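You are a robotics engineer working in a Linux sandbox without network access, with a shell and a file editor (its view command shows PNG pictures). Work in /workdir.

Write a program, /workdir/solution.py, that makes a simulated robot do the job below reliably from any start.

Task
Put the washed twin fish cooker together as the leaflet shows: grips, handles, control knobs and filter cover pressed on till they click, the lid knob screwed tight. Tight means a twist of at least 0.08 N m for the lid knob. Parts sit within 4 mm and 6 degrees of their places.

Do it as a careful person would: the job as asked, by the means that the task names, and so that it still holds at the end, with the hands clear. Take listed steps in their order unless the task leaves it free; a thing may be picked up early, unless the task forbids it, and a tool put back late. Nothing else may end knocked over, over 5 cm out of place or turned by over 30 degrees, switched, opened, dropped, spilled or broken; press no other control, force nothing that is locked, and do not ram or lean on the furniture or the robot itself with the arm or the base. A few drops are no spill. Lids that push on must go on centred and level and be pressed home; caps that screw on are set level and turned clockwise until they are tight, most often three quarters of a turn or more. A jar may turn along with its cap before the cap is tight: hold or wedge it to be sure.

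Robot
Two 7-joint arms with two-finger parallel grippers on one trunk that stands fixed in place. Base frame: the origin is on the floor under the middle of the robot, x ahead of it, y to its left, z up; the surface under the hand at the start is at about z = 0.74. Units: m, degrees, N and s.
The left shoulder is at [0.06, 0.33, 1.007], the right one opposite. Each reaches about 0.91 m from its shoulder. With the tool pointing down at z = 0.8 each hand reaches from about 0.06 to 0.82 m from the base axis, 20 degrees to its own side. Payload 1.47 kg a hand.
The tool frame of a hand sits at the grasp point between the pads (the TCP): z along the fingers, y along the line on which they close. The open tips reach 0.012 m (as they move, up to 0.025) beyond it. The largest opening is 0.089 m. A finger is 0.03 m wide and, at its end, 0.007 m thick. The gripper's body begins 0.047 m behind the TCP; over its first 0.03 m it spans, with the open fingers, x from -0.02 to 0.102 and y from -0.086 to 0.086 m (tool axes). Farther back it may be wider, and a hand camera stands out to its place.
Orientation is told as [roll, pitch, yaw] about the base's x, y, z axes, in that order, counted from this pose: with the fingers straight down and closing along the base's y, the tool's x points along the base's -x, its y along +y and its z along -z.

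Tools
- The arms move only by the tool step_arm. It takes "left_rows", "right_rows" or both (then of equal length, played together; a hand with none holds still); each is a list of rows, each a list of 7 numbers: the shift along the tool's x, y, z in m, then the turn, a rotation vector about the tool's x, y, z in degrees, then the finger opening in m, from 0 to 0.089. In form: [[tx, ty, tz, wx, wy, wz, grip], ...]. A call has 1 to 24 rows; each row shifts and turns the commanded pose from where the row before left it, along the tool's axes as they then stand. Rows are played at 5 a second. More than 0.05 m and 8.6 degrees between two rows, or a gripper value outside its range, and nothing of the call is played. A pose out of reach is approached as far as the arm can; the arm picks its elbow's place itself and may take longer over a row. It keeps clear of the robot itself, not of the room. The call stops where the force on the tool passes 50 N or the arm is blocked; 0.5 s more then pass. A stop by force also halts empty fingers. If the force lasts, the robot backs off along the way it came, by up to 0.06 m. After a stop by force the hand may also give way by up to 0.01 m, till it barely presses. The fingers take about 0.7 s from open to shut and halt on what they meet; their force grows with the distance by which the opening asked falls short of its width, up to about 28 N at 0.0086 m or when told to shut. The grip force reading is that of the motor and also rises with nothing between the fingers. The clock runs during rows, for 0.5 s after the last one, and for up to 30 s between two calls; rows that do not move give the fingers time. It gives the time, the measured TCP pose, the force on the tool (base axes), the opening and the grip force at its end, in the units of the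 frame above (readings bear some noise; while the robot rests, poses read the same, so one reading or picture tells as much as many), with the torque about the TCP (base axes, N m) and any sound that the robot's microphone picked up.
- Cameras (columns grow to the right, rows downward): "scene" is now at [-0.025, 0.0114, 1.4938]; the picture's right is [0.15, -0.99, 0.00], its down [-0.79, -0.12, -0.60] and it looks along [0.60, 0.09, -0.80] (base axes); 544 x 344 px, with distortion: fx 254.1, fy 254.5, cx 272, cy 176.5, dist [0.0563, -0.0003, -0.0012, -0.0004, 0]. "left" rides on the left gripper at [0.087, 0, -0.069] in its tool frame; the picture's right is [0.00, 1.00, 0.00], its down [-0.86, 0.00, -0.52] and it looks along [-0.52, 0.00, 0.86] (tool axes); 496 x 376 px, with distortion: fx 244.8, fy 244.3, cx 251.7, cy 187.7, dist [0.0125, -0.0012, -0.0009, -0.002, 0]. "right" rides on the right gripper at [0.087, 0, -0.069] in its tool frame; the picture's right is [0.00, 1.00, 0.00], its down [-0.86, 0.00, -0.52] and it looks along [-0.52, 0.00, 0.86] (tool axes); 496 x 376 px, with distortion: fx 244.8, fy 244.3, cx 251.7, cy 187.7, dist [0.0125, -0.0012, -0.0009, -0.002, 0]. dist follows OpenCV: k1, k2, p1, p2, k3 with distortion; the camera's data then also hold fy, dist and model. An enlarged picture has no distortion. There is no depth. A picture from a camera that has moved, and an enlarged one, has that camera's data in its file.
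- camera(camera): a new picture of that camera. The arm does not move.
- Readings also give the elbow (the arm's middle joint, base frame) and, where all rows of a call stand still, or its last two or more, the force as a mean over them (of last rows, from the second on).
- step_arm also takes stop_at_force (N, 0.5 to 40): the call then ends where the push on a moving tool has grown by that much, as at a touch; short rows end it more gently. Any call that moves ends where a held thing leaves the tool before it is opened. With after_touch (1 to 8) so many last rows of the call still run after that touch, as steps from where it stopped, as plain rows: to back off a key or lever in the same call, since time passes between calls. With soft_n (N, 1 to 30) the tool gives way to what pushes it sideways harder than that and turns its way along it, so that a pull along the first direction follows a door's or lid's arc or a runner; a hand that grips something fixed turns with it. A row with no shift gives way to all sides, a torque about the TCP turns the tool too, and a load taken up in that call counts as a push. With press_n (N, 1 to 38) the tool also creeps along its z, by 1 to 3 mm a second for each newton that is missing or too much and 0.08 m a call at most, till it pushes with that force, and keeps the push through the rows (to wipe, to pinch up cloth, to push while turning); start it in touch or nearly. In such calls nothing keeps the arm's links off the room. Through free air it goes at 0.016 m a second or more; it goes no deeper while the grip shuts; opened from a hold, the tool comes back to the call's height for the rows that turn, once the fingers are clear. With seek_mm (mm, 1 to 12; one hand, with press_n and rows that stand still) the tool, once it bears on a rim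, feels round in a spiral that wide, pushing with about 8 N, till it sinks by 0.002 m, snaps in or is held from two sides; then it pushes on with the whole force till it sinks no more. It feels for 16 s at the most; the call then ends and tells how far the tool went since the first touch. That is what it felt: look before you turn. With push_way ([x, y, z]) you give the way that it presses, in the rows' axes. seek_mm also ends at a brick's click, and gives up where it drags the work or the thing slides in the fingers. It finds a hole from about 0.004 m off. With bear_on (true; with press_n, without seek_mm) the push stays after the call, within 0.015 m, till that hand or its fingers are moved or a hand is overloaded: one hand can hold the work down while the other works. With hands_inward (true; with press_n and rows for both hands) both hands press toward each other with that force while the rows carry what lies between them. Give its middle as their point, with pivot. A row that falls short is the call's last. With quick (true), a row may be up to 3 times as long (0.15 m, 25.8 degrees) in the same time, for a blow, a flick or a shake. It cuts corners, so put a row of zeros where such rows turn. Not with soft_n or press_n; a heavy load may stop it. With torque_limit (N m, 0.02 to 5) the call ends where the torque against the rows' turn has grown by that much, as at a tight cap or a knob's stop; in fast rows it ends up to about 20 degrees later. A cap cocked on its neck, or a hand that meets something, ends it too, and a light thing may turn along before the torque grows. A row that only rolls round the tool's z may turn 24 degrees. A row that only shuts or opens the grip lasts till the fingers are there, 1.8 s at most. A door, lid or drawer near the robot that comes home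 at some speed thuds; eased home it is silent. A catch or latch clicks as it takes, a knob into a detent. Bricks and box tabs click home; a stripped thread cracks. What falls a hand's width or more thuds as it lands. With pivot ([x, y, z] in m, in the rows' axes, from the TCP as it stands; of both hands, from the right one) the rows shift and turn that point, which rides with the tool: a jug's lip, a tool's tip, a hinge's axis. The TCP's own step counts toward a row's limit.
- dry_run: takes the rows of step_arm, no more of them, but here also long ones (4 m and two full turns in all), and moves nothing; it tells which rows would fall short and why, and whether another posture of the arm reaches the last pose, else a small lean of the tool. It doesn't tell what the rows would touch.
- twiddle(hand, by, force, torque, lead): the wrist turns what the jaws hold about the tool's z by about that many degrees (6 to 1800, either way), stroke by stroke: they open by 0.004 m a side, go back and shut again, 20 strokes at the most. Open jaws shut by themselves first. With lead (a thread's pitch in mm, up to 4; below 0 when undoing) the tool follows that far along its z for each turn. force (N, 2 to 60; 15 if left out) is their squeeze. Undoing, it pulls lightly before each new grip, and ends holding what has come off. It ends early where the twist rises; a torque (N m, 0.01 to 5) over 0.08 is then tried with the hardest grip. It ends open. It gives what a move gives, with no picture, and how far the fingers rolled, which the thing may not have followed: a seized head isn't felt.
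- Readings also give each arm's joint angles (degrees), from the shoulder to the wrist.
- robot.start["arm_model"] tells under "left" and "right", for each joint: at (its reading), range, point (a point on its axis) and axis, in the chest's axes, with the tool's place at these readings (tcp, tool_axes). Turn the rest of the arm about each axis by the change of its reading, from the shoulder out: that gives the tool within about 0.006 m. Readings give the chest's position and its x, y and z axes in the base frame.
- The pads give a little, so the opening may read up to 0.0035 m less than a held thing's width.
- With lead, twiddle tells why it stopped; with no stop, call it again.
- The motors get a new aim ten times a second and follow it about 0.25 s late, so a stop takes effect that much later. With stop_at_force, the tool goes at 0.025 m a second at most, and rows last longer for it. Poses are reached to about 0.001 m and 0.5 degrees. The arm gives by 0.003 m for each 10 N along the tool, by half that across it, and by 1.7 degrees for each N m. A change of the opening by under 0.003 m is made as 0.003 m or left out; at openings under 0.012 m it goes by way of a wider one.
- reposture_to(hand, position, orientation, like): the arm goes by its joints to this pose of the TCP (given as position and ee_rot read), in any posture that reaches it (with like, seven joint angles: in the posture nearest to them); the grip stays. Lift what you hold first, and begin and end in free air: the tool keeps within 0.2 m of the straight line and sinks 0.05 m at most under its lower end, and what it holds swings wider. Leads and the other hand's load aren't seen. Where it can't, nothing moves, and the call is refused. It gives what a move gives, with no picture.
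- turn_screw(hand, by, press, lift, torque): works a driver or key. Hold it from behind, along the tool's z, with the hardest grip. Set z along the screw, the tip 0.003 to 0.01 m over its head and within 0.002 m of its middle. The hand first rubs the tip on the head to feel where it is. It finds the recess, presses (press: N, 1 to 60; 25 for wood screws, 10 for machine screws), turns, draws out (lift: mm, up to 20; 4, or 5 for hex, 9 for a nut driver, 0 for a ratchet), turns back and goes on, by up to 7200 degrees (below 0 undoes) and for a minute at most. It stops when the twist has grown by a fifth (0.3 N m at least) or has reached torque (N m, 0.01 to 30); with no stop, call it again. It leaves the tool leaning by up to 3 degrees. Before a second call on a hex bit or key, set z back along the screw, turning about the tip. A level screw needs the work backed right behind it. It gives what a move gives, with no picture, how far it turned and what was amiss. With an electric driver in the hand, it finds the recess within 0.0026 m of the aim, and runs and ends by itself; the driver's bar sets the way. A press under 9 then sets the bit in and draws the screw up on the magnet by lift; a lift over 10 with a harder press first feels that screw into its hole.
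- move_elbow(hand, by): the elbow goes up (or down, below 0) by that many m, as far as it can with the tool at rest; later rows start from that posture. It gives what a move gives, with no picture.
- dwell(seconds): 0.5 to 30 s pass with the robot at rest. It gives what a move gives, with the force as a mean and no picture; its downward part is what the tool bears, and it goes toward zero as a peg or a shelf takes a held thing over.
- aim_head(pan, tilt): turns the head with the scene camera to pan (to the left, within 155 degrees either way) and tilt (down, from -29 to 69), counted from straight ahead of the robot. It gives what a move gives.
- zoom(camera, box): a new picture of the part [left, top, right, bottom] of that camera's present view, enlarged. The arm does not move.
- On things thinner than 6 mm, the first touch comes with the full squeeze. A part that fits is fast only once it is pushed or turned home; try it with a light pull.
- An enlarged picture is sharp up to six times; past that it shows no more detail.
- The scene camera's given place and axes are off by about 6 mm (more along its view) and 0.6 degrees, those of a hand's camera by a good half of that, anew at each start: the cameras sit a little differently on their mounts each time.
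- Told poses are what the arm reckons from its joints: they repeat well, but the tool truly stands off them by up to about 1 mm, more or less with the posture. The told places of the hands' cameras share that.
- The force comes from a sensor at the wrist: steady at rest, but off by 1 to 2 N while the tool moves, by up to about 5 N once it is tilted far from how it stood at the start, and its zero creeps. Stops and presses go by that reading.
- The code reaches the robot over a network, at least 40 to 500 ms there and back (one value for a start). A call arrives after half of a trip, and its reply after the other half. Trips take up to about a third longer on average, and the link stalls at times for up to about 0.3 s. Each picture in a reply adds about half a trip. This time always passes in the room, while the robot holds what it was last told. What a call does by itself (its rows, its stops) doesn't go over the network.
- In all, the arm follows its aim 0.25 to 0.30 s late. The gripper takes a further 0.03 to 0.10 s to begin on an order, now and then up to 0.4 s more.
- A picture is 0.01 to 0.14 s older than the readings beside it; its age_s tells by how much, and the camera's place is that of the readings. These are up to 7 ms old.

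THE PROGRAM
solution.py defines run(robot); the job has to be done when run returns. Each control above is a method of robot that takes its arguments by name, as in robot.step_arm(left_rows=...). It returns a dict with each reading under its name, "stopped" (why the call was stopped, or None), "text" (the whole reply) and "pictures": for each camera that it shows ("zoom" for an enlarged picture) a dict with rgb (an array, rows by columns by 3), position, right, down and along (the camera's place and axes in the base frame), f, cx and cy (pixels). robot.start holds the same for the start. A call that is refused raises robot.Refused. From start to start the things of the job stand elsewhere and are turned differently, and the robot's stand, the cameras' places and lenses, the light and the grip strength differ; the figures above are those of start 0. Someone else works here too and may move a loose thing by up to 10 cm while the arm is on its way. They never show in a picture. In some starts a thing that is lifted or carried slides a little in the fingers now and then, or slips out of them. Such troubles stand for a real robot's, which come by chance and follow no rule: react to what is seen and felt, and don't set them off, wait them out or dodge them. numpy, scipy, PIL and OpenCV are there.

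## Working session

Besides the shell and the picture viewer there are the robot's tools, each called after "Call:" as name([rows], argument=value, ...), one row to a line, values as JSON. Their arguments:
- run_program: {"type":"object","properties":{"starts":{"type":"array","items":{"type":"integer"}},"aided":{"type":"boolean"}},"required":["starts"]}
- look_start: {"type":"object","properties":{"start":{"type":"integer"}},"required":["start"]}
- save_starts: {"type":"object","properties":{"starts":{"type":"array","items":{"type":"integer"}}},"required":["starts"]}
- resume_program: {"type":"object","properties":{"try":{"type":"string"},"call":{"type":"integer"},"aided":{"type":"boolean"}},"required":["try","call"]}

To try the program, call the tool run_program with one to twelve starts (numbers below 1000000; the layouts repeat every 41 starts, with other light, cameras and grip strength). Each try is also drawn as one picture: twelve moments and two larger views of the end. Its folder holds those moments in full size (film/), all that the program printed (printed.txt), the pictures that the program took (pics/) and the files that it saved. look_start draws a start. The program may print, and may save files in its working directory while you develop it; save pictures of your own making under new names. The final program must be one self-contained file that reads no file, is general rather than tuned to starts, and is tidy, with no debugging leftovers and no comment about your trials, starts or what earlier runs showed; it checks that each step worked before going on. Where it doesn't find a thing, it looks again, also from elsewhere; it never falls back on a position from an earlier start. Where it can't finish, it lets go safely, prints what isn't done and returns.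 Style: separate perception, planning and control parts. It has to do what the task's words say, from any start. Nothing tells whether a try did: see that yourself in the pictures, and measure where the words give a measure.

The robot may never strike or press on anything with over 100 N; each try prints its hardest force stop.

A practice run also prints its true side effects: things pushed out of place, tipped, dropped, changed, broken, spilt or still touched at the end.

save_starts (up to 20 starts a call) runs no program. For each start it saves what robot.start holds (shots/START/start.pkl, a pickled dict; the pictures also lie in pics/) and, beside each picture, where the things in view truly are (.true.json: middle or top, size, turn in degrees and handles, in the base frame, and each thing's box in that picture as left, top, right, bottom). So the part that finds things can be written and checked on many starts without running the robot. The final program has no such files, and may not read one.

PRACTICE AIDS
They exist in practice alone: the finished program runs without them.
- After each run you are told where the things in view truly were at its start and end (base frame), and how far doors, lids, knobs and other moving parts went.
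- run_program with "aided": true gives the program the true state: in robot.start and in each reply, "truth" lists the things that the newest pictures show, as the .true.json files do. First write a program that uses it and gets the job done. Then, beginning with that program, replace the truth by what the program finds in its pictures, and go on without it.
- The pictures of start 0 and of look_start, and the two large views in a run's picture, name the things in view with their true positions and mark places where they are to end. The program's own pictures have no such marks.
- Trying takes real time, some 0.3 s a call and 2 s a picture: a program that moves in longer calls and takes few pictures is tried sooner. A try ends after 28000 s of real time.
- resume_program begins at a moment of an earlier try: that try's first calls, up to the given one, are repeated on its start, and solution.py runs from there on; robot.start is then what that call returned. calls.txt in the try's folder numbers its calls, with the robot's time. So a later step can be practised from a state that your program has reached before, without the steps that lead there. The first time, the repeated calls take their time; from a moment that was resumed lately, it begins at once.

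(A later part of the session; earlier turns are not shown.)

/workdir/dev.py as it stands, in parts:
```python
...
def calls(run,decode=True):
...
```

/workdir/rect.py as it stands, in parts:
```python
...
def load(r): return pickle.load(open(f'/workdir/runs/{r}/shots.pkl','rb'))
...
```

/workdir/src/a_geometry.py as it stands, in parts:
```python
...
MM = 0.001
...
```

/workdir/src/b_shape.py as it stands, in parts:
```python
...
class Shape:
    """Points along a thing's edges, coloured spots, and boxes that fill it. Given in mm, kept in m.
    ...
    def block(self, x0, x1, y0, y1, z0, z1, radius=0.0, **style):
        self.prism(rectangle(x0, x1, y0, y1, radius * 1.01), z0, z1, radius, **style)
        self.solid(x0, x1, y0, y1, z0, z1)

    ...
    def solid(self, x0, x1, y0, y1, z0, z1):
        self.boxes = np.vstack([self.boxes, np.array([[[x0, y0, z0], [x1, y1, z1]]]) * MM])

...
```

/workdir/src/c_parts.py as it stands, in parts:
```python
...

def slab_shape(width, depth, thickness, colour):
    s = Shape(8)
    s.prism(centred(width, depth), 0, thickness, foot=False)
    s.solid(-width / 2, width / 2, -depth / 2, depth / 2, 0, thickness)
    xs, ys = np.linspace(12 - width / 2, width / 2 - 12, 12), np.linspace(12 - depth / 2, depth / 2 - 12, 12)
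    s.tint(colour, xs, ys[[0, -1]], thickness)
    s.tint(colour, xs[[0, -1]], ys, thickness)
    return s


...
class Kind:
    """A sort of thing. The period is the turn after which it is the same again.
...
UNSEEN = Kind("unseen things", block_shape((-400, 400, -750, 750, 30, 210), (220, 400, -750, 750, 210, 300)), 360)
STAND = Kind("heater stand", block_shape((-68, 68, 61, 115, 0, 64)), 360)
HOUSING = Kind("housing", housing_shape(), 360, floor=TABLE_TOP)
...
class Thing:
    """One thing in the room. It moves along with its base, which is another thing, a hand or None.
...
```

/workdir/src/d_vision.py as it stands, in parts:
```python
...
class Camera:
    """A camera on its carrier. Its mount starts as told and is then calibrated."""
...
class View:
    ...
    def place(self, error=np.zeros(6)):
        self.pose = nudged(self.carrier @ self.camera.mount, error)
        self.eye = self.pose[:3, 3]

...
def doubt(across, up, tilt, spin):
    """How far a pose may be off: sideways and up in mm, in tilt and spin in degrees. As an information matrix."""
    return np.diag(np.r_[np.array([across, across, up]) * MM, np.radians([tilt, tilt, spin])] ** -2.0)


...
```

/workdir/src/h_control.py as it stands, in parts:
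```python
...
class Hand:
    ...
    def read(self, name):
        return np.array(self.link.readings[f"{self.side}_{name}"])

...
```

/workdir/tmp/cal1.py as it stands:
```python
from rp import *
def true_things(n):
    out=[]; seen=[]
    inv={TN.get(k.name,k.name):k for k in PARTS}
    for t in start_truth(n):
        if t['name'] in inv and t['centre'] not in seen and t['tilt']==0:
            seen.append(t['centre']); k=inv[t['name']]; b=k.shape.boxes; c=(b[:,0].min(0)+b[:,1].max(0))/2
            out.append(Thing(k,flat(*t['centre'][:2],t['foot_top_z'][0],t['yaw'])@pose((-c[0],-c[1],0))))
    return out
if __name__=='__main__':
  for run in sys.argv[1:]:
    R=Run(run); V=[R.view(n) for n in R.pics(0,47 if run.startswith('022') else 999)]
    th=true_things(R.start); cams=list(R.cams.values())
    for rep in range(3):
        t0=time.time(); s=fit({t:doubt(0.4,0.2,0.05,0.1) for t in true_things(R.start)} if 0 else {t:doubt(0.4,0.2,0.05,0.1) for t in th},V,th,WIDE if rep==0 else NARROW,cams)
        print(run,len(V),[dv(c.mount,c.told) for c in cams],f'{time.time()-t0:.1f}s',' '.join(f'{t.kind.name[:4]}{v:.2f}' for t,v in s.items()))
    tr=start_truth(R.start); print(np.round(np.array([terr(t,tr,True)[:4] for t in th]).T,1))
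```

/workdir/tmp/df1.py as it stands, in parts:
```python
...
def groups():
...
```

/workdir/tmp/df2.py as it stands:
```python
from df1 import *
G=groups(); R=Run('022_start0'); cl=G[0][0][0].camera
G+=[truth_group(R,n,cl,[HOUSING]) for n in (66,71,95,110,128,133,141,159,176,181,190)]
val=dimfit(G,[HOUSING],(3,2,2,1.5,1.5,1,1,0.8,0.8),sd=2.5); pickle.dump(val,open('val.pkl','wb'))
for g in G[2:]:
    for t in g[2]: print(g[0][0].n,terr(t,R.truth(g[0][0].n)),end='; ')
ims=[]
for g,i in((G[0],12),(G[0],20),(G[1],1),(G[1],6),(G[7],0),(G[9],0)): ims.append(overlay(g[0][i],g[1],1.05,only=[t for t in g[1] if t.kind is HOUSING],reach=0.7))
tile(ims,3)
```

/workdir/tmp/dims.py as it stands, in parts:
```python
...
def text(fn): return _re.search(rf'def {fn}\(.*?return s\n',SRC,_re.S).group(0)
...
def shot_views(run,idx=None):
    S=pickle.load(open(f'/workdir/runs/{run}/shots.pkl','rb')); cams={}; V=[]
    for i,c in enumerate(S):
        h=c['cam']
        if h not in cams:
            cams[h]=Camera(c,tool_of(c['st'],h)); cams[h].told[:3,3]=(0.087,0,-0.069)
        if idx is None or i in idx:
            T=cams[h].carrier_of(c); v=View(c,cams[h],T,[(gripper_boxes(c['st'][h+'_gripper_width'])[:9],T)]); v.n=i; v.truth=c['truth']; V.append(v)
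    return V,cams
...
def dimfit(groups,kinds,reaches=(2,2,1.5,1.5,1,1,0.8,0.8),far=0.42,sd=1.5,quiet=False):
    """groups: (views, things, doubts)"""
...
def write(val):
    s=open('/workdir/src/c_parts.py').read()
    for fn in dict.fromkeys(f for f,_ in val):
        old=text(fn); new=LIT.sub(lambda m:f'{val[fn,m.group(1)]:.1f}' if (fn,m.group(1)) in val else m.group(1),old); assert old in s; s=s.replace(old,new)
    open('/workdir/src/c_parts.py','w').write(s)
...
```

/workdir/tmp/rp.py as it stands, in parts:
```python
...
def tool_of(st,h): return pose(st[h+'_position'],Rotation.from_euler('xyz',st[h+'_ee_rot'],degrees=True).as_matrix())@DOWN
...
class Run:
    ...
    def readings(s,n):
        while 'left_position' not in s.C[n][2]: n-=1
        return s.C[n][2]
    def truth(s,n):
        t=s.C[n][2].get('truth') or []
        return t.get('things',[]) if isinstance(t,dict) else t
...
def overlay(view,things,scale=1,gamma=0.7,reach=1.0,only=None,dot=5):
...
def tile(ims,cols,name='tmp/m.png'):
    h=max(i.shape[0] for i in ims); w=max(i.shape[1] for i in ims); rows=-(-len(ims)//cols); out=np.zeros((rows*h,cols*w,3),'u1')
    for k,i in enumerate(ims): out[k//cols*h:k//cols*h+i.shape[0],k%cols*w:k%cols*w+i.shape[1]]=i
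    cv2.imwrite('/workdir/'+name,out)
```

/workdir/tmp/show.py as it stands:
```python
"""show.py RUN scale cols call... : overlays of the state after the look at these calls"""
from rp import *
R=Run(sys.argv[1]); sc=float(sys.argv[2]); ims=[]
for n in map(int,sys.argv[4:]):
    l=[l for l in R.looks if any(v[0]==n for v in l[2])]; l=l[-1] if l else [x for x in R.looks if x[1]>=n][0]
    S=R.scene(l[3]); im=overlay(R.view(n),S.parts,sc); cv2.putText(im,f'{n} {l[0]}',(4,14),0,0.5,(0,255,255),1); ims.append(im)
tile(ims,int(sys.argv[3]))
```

View /workdir/tmp/m.png

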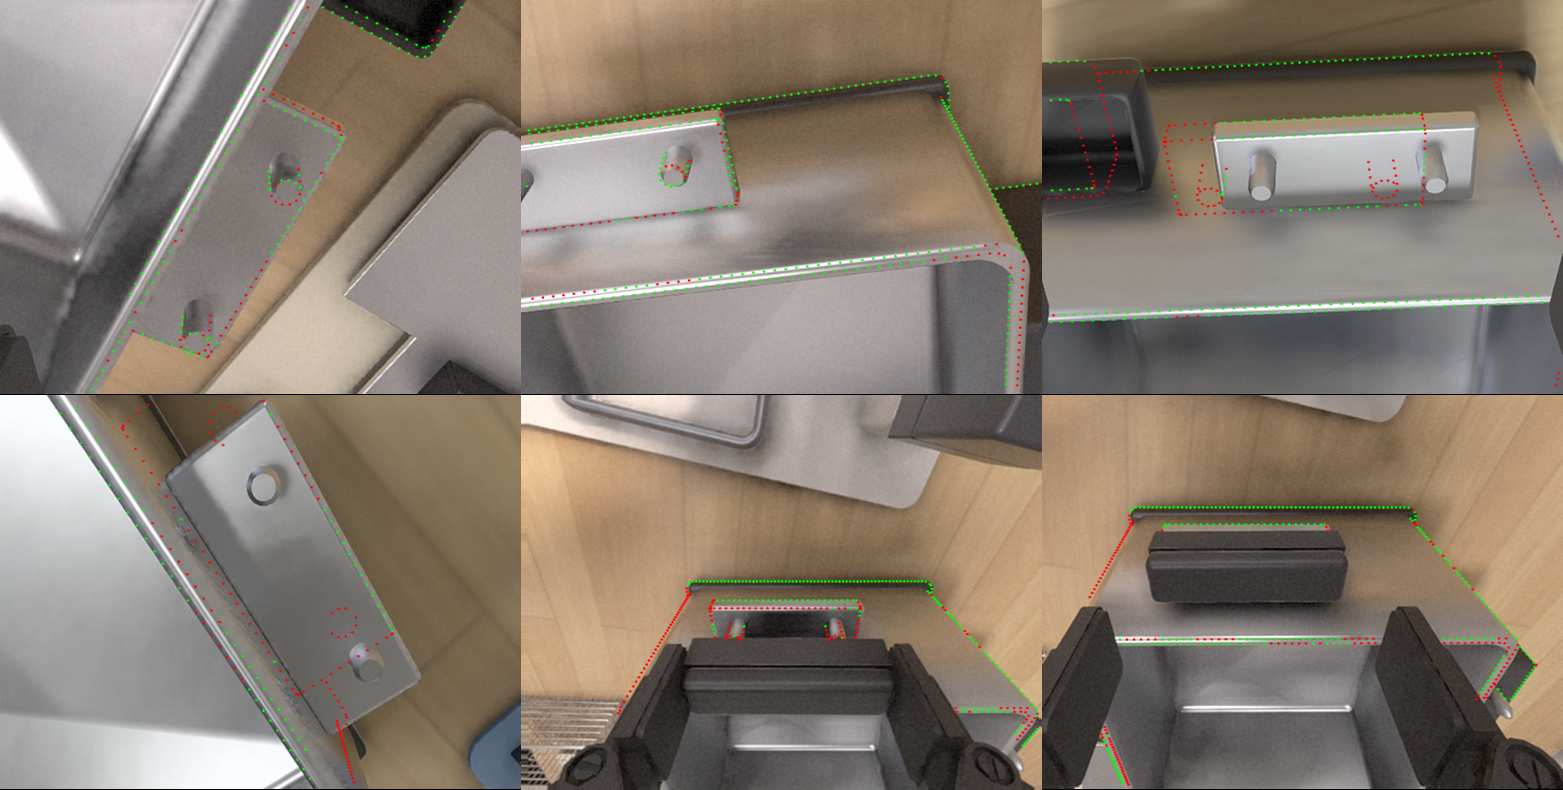

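```bash
cd /workdir/tmp && python3 - <<'E'
from dims import *
V,c=shot_views('008_start4',range(5,38))
for v in V:
    T=v.truth['things'] if isinstance(v.truth,dict) else v.truth
    print(v.n,[(t['centre'][:2],t['yaw']) for t in T if 'housing' in t['name']],end=' ')
E
```

```text
5 [([0.525, 0.24], -12.0)] 6 [([0.525, 0.24], -12.0)] 7 [([0.525, 0.24], -12.0)] 8 [([0.525, 0.24], -12.0)] 9 [([0.525, 0.24], -12.0)] 10 [([0.525, 0.24], -12.0)] 11 [([0.525, 0.24], -12.0)] 12 [([0.525, 0.24], -12.0)] 13 [([0.525, 0.24], -12.0)] 14 [([0.525, 0.24], -12.0)] 15 [([0.525, 0.24], -12.0)] 16 [([0.525, 0.24], -12.0)] 17 [([0.525, 0.24], -12.0)] 18 [([0.525, 0.24], -12.0)] 19 [([0.525, 0.24], -12.0)] 20 [([0.525, 0.24], -12.0)] 21 [([0.525, 0.24], -12.0)] 22 [([0.525, 0.24], -12.0)] 23 [([0.525, 0.24], -12.0)] 24 [([0.525, 0.24], -12.0)] 25 [([0.525, 0.24], -12.0)] 26 [([0.525, 0.24], -12.0)] 27 [([0.525, 0.24], -12.0)] 28 [([0.525, 0.24], -12.0)] 29 [([0.525, 0.24], -12.0)] 30 [([0.525, 0.24], -12.0)] 31 [([0.525, 0.24], -12.0)] 32 [([0.525, 0.24], -12.0)] 33 [([0.525, 0.24], -12.0)] 34 [([0.525, 0.24], -12.0)] 35 [([0.528, 0.256], -10.0)] 36 [([0.528, 0.256], -10.0)] 37 [([0.528, 0.256], -10.0)] 
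```

```bash
cd /workdir/tmp && sed -i "s/range(5,38)/range(5,35)/" df1.py && time python3 df2.py
```

```text
housing_shape 237.6>236.6 198.4>197.6 230.2>229.2 191.0>189.1 242.0>242.9 203.0>204.4? 6.0>6.2??? 15.0>17.1??? 2.5>4.0??? 59.6>58.8 155.4>154.7 8.0>8.3??? 94.3>94.6 2.0>-0.0?? 40.1>40.2 131.8>131.7 8.3>8.3 115.0>115.3? 149.9>149.7 59.5>59.0 19.1>18.7 83.0>81.7 90.2>90.0 45.5>45.7 4.5>4.4 140.2>140.0 7.2>7.1 103.5>103.6 119.5>119.2 162.4>161.9 43.9>44.1 95.8>95.9 123.7>123.3 159.8>159.5 47.1>46.8 93.2>93.6 61.7>61.4? 80.1>80.4
['(-0.0 -1.1 4.3)[-0.1 0.0 0.1]', '(2.3 0.7 0.8)[-0.3 0.2 0.2]', '(7.2 1.1 -1.6)[-0.0 0.4 0.3]']
{'housin': 0.5799999833106995, 'heater': 0.6499999761581421, 'handle': 0.8600000143051147, 'lid': 0.8299999833106995, 'grease': 0.800000011920929, 'drip c': 0.7900000214576721, 'side g': 0.800000011920929, 'pot': 0.7699999809265137, 'white ': 0.6499999761581421, 'basket': 0.5400000214576721, 'charco': 0.8799999952316284, 'guard': 0.47999998927116394, 'filter': 0.8999999761581421, 'lid kn': 0.699999988079071}
66 ERR(0.0 0.2 0.5)y0.5t0/0; 71 ERR(0.0 -0.1 0.5)y0.3t0/0; 95 ERR(0.3 -0.2 0.5)y0.3t0/0; 110 ERR(0.4 -0.0 0.5)y0.1t0/0; 128 ERR(0.1 -0.0 0.5)y-0.4t0/0; 133 ERR(-0.1 -0.0 0.5)y-0.2t0/0; 141 ERR(0.0 0.0 0.5)y-0.2t0/0; 159 ERR(-0.0 0.0 0.5)y-0.1t0/0; 176 ERR(0.4 0.2 0.5)y0.1t0/0; 181 ERR(0.2 -0.2 0.5)y0.1t0/0; 190 ERR(0.4 0.1 0.5)y0.2t0/0; 
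real	0m34.207s
user	0m43.695s
sys	0m0.440s
```

View /workdir/tmp/m.png

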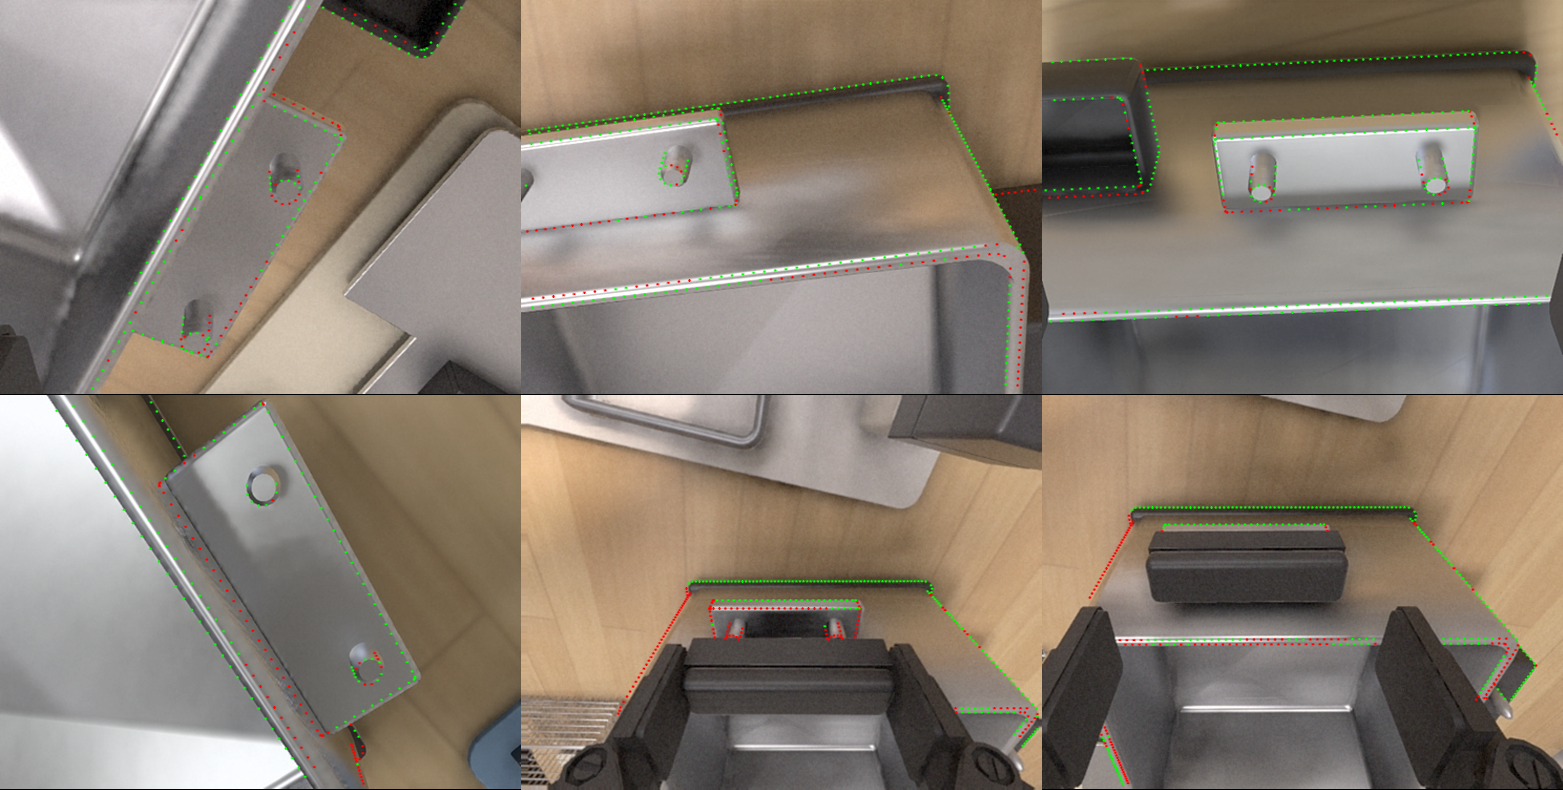

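```bash
cd /workdir/tmp && python3 - <<'E'
from dims import *
val=pickle.load(open('val.pkl','rb'))
val['housing_shape','2.0']=1.0
write(val)
E
sed -i 's/8.3, 94.6, 1.0, shade=1/8, 94.6, 1, shade=1/' ../src/c_parts.py; sed -n 7,27p ../src/c_parts.py; python3 - <<'E'
from dims import *
V,c=shot_views('008_start4',range(0,5))
print([v.blockers[0][0][0] [0][1] for v in V])
g=lambda v,s:cv2.resize(((v.rgb[130:,...,::-1]/255.)**0.55*255).astype('u1'),None,fx=s,fy=s,interpolation=cv2.INTER_CUBIC)
tile([g(V[0],3),g(V[4],3)],1)
E
```

```text
def housing_shape():
    s = Shape(3)
    outer, inner = centred(236.6, 197.6, 6), centred(229.2, 189.1, 4)
    s.prism(outer, 16, 125, 1.2, foot=False, crease=True)
    s.prism(inner[::-1], 20, 125, 1.2, foot=False, crease=True)
    s.walls(outer, inner, 16, 125)
    s.prism(centred(242.9, 204.4, 5), 6.2, 17.1, 4.0, shade=1)
    s.solid(-120, 120, -100, 100, 0, 14)
    s.block(-58.8, 58.8, 99, 154.7, 8, 94.6, 1, shade=1)
    s.tint(DARK, (-20, 0, 20), (120, 140), 94)
    for side in (-1, 1):
        s.post(side * 40.2, 131.7, 8.3, 94.6, 110, foot=False)
        s.paint(circle(1.8, side * 40.2, 131.7, 6), 115.3, 0)
        s.block(*sorted((side * 119, side * 149.7)), -59.0, 18.7, 81.7, 90.0, 0.7, crease=True)
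        for y in (-45.7, 4.4):
            s.post(side * 140.0, y, 7.1, 90.0, 103.6, 0.5, foot=False, crease=True)
    holder, hollow = rectangle(119.2, 161.9, 44.1, 95.9, 4), rectangle(123.3, 159.5, 46.8, 93.6, 1.5)
    s.prism(holder, 61.4, 80.4, 1.2, shade=1)
    s.prism(hollow[::-1], 64, 80.4, 0.5, foot=False, crease=True)
    s.walls(holder, hollow, 61.4, 80.4)
    s.solid(120, 162, 44, 96, 62, 64)
[np.float64(-0.05195), np.float64(-0.03755), np.float64(-0.022350000000000002), np.float64(-0.01335), np.float64(-0.0075)]
```

View /workdir/tmp/m.png

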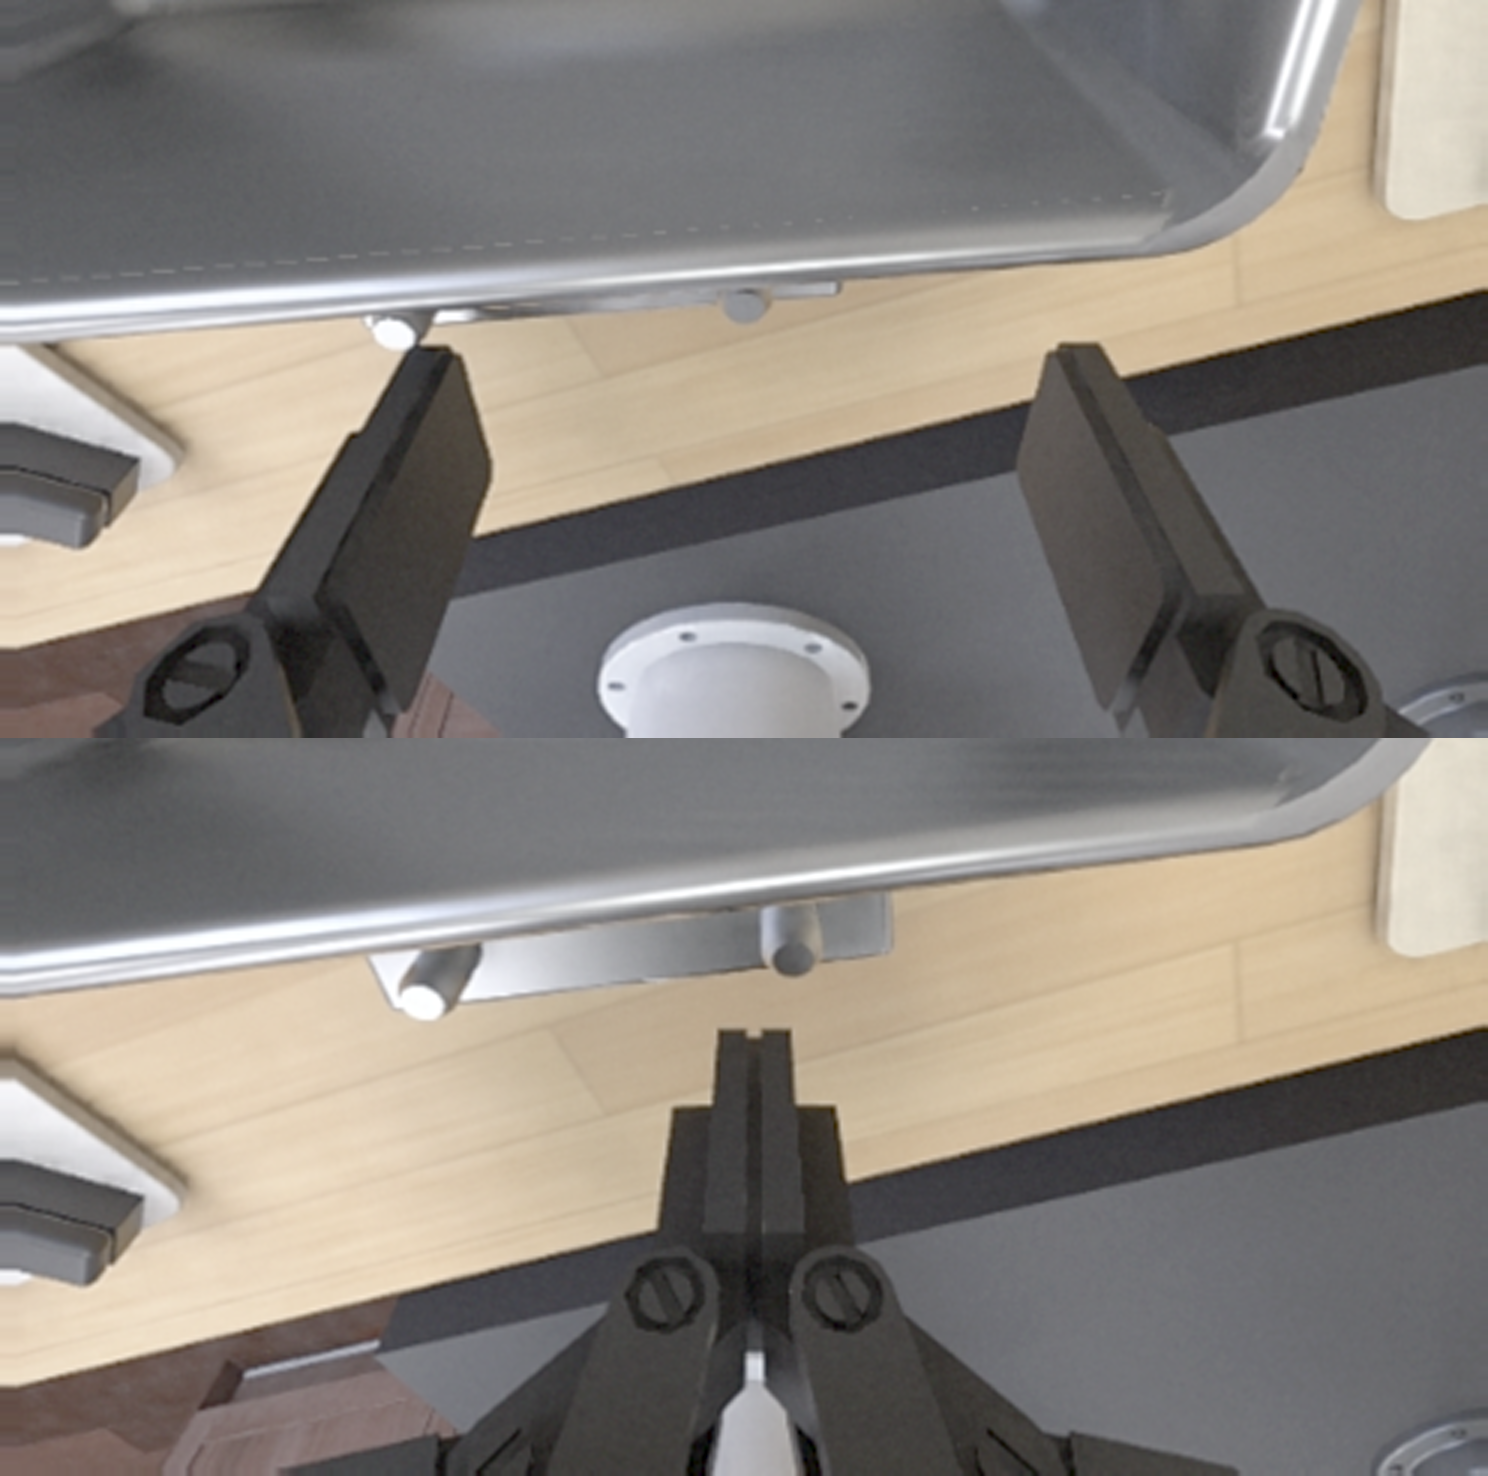

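```bash
cd /workdir
python3 - <<'E'
s=open('src/c_parts.py').read()
s=s.replace('''def slab_shape(''','''def fingers_shape():
    """The wide open fingers in the tool's frame."""
    s = Shape(1.5)
    for side in (-1, 1):
        s.block(-15.0, 15.0, *sorted((side * 45.9, side * 51.4)), -24, 12.6, shade=1, foot=False)
        s.block(-14.0, 14.0, *sorted((side * 44.4, side * 45.9)), -23, 11.6, shade=1, foot=False)
        s.block(-9.0, 9.0, *sorted((side * 51.4, side * 56.0)), -24, 4.0, shade=1, foot=False)
    return s


def slab_shape(''')
s=s.replace('''STAND = Kind(''','''FINGERS = Kind("fingers", fingers_shape(), 360)
STAND = Kind(''')
open('src/c_parts.py','w').write(s)
E
cd tmp && sed -i "s/^FN={/FN={FINGERS:('fingers_shape',''),/" dims.py && cat > df3.py <<'E'
from df1 import *
import copy
G=groups(); F=[]
def in_tool(v):
    w=copy.copy(v); w.carrier=np.eye(4); w.blockers=[]; w.place(); return w
for V,_,_ in G:
    f=Thing(FINGERS,np.eye(4)); W=[in_tool(v) for v in V if v.whole and v.blockers[0][0][0][0][1]<-0.0515]; print(len(W))
    F.append((W[::2],[f],{f:doubt(0.01,0.01,0.01,0.01)}))
val=dimfit(G+F,[FINGERS],(3,2,2,1.5,1,1,0.6,0.6),sd=1.5); pickle.dump(val,open('val.pkl','wb'))
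tile([overlay(v,g[1],2,reach=0.4,gamma=0.5)[440:,200:860] for g in F for v in (g[0][1],g[0][-1])],2)
E
time python3 df3.py; python3 - <<'E'
from rp import *
import pickle
T=[]
for n in range(20):
    st=pickle.load(open(f'/workdir/shots/{n}/start.pkl','rb'))
    for h in('left','right'): T.append(np.r_[Camera(st['pictures'][h],tool_of(st,h)).told[:3,3]/MM,st[h+'_gripper_width']/MM])
T=np.array(T); print(T.mean(0),T.std(0))
E
```

```text
32
13
fingers_shape 15.0>14.8 45.9>44.8 51.4>53.7 12.6>11.9? 14.0>13.8? 44.4>44.4 11.6>11.1? 9.0>9.9??? 56.0>57.3?? 4.0>4.1???
['(0.1 -1.1 4.5)[-0.1 0.0 0.1]', '(2.2 0.6 0.8)[-0.3 0.2 0.2]', '(7.0 0.6 -1.6)[-0.0 0.4 0.3]']
{'housin': 0.5799999833106995, 'heater': 0.6499999761581421, 'handle': 0.8500000238418579, 'lid': 0.8299999833106995, 'grease': 0.7900000214576721, 'drip c': 0.7699999809265137, 'side g': 0.7699999809265137, 'pot': 0.7699999809265137, 'white ': 0.6200000047683716, 'basket': 0.5299999713897705, 'charco': 0.8700000047683716, 'guard': 0.4699999988079071, 'filter': 0.8899999856948853, 'lid kn': 0.6700000166893005, 'finger': 0.6899999976158142}
[ 86.56188168  -0.12489528 -69.11152957  88.805     ] [0.55166836 0.50992755 0.75210154 0.07399324]
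real	0m22.874s
user	0m22.391s
sys	0m0.523s
```

View /workdir/tmp/m.png

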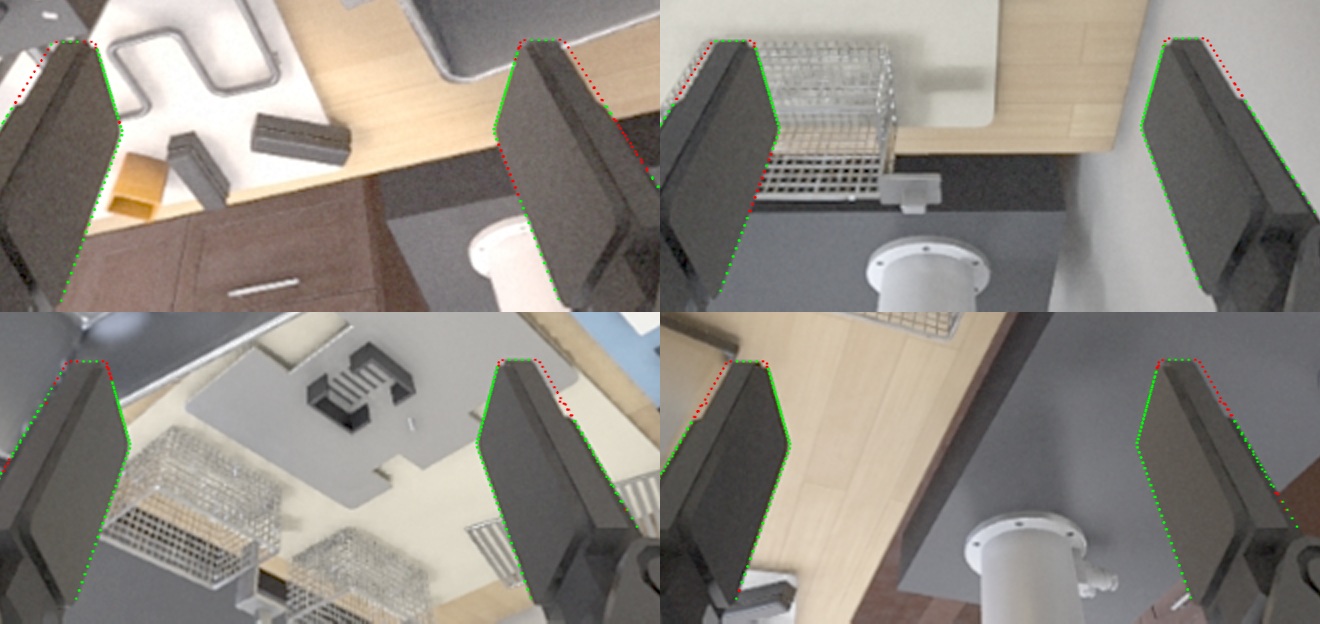

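```bash
cd /workdir && python3 - <<'E'
import re
s=open('src/c_parts.py').read()
old=re.search(r'def fingers_shape.*?return s\n',s,re.S).group(0)
s=s.replace(old,'''def fingers_shape():
    """The wide open fingers in the tool's frame."""
    s = Shape(1.5)
    for side in (-1, 1):
        s.block(-15.0, 15.0, *sorted((side * 45.6, side * 51.4)), -4, 12.2, shade=1, foot=False)
        s.block(-14.0, 14.0, *sorted((side * 44.4, side * 46)), -23, 11.2, shade=1, foot=False)
        s.solid(-15, 15, *sorted((side * 46, side * 58)), -30, -4)
    return s
''')
open('src/c_parts.py','w').write(s)
E
cd tmp && sed -i 's/(0.087,0,-0.069)/(0.08655,0,-0.0691)/' dims.py && sed -i 's/(3,2,2,1.5,1,1,0.6,0.6)/(1.5,1.5,1,1,0.6,0.6,0.6)/' df3.py && python3 df3.py
```

```text
32
13
fingers_shape 15.0>14.7 45.6>44.6 51.4>52.2 12.2>11.4? 14.0>14.0?? 44.4>44.3 11.2>10.9?
['(0.1 -1.1 4.5)[-0.1 0.0 0.1]', '(2.1 0.7 0.9)[-0.3 0.2 0.2]', '(7.0 0.6 -1.7)[-0.0 0.4 0.3]']
{'housin': 0.5799999833106995, 'heater': 0.6499999761581421, 'handle': 0.8500000238418579, 'lid': 0.8299999833106995, 'grease': 0.7900000214576721, 'drip c': 0.7699999809265137, 'side g': 0.7699999809265137, 'pot': 0.7699999809265137, 'white ': 0.6200000047683716, 'basket': 0.5400000214576721, 'charco': 0.8700000047683716, 'guard': 0.4699999988079071, 'filter': 0.8899999856948853, 'lid kn': 0.6800000071525574, 'finger': 0.7699999809265137}
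```

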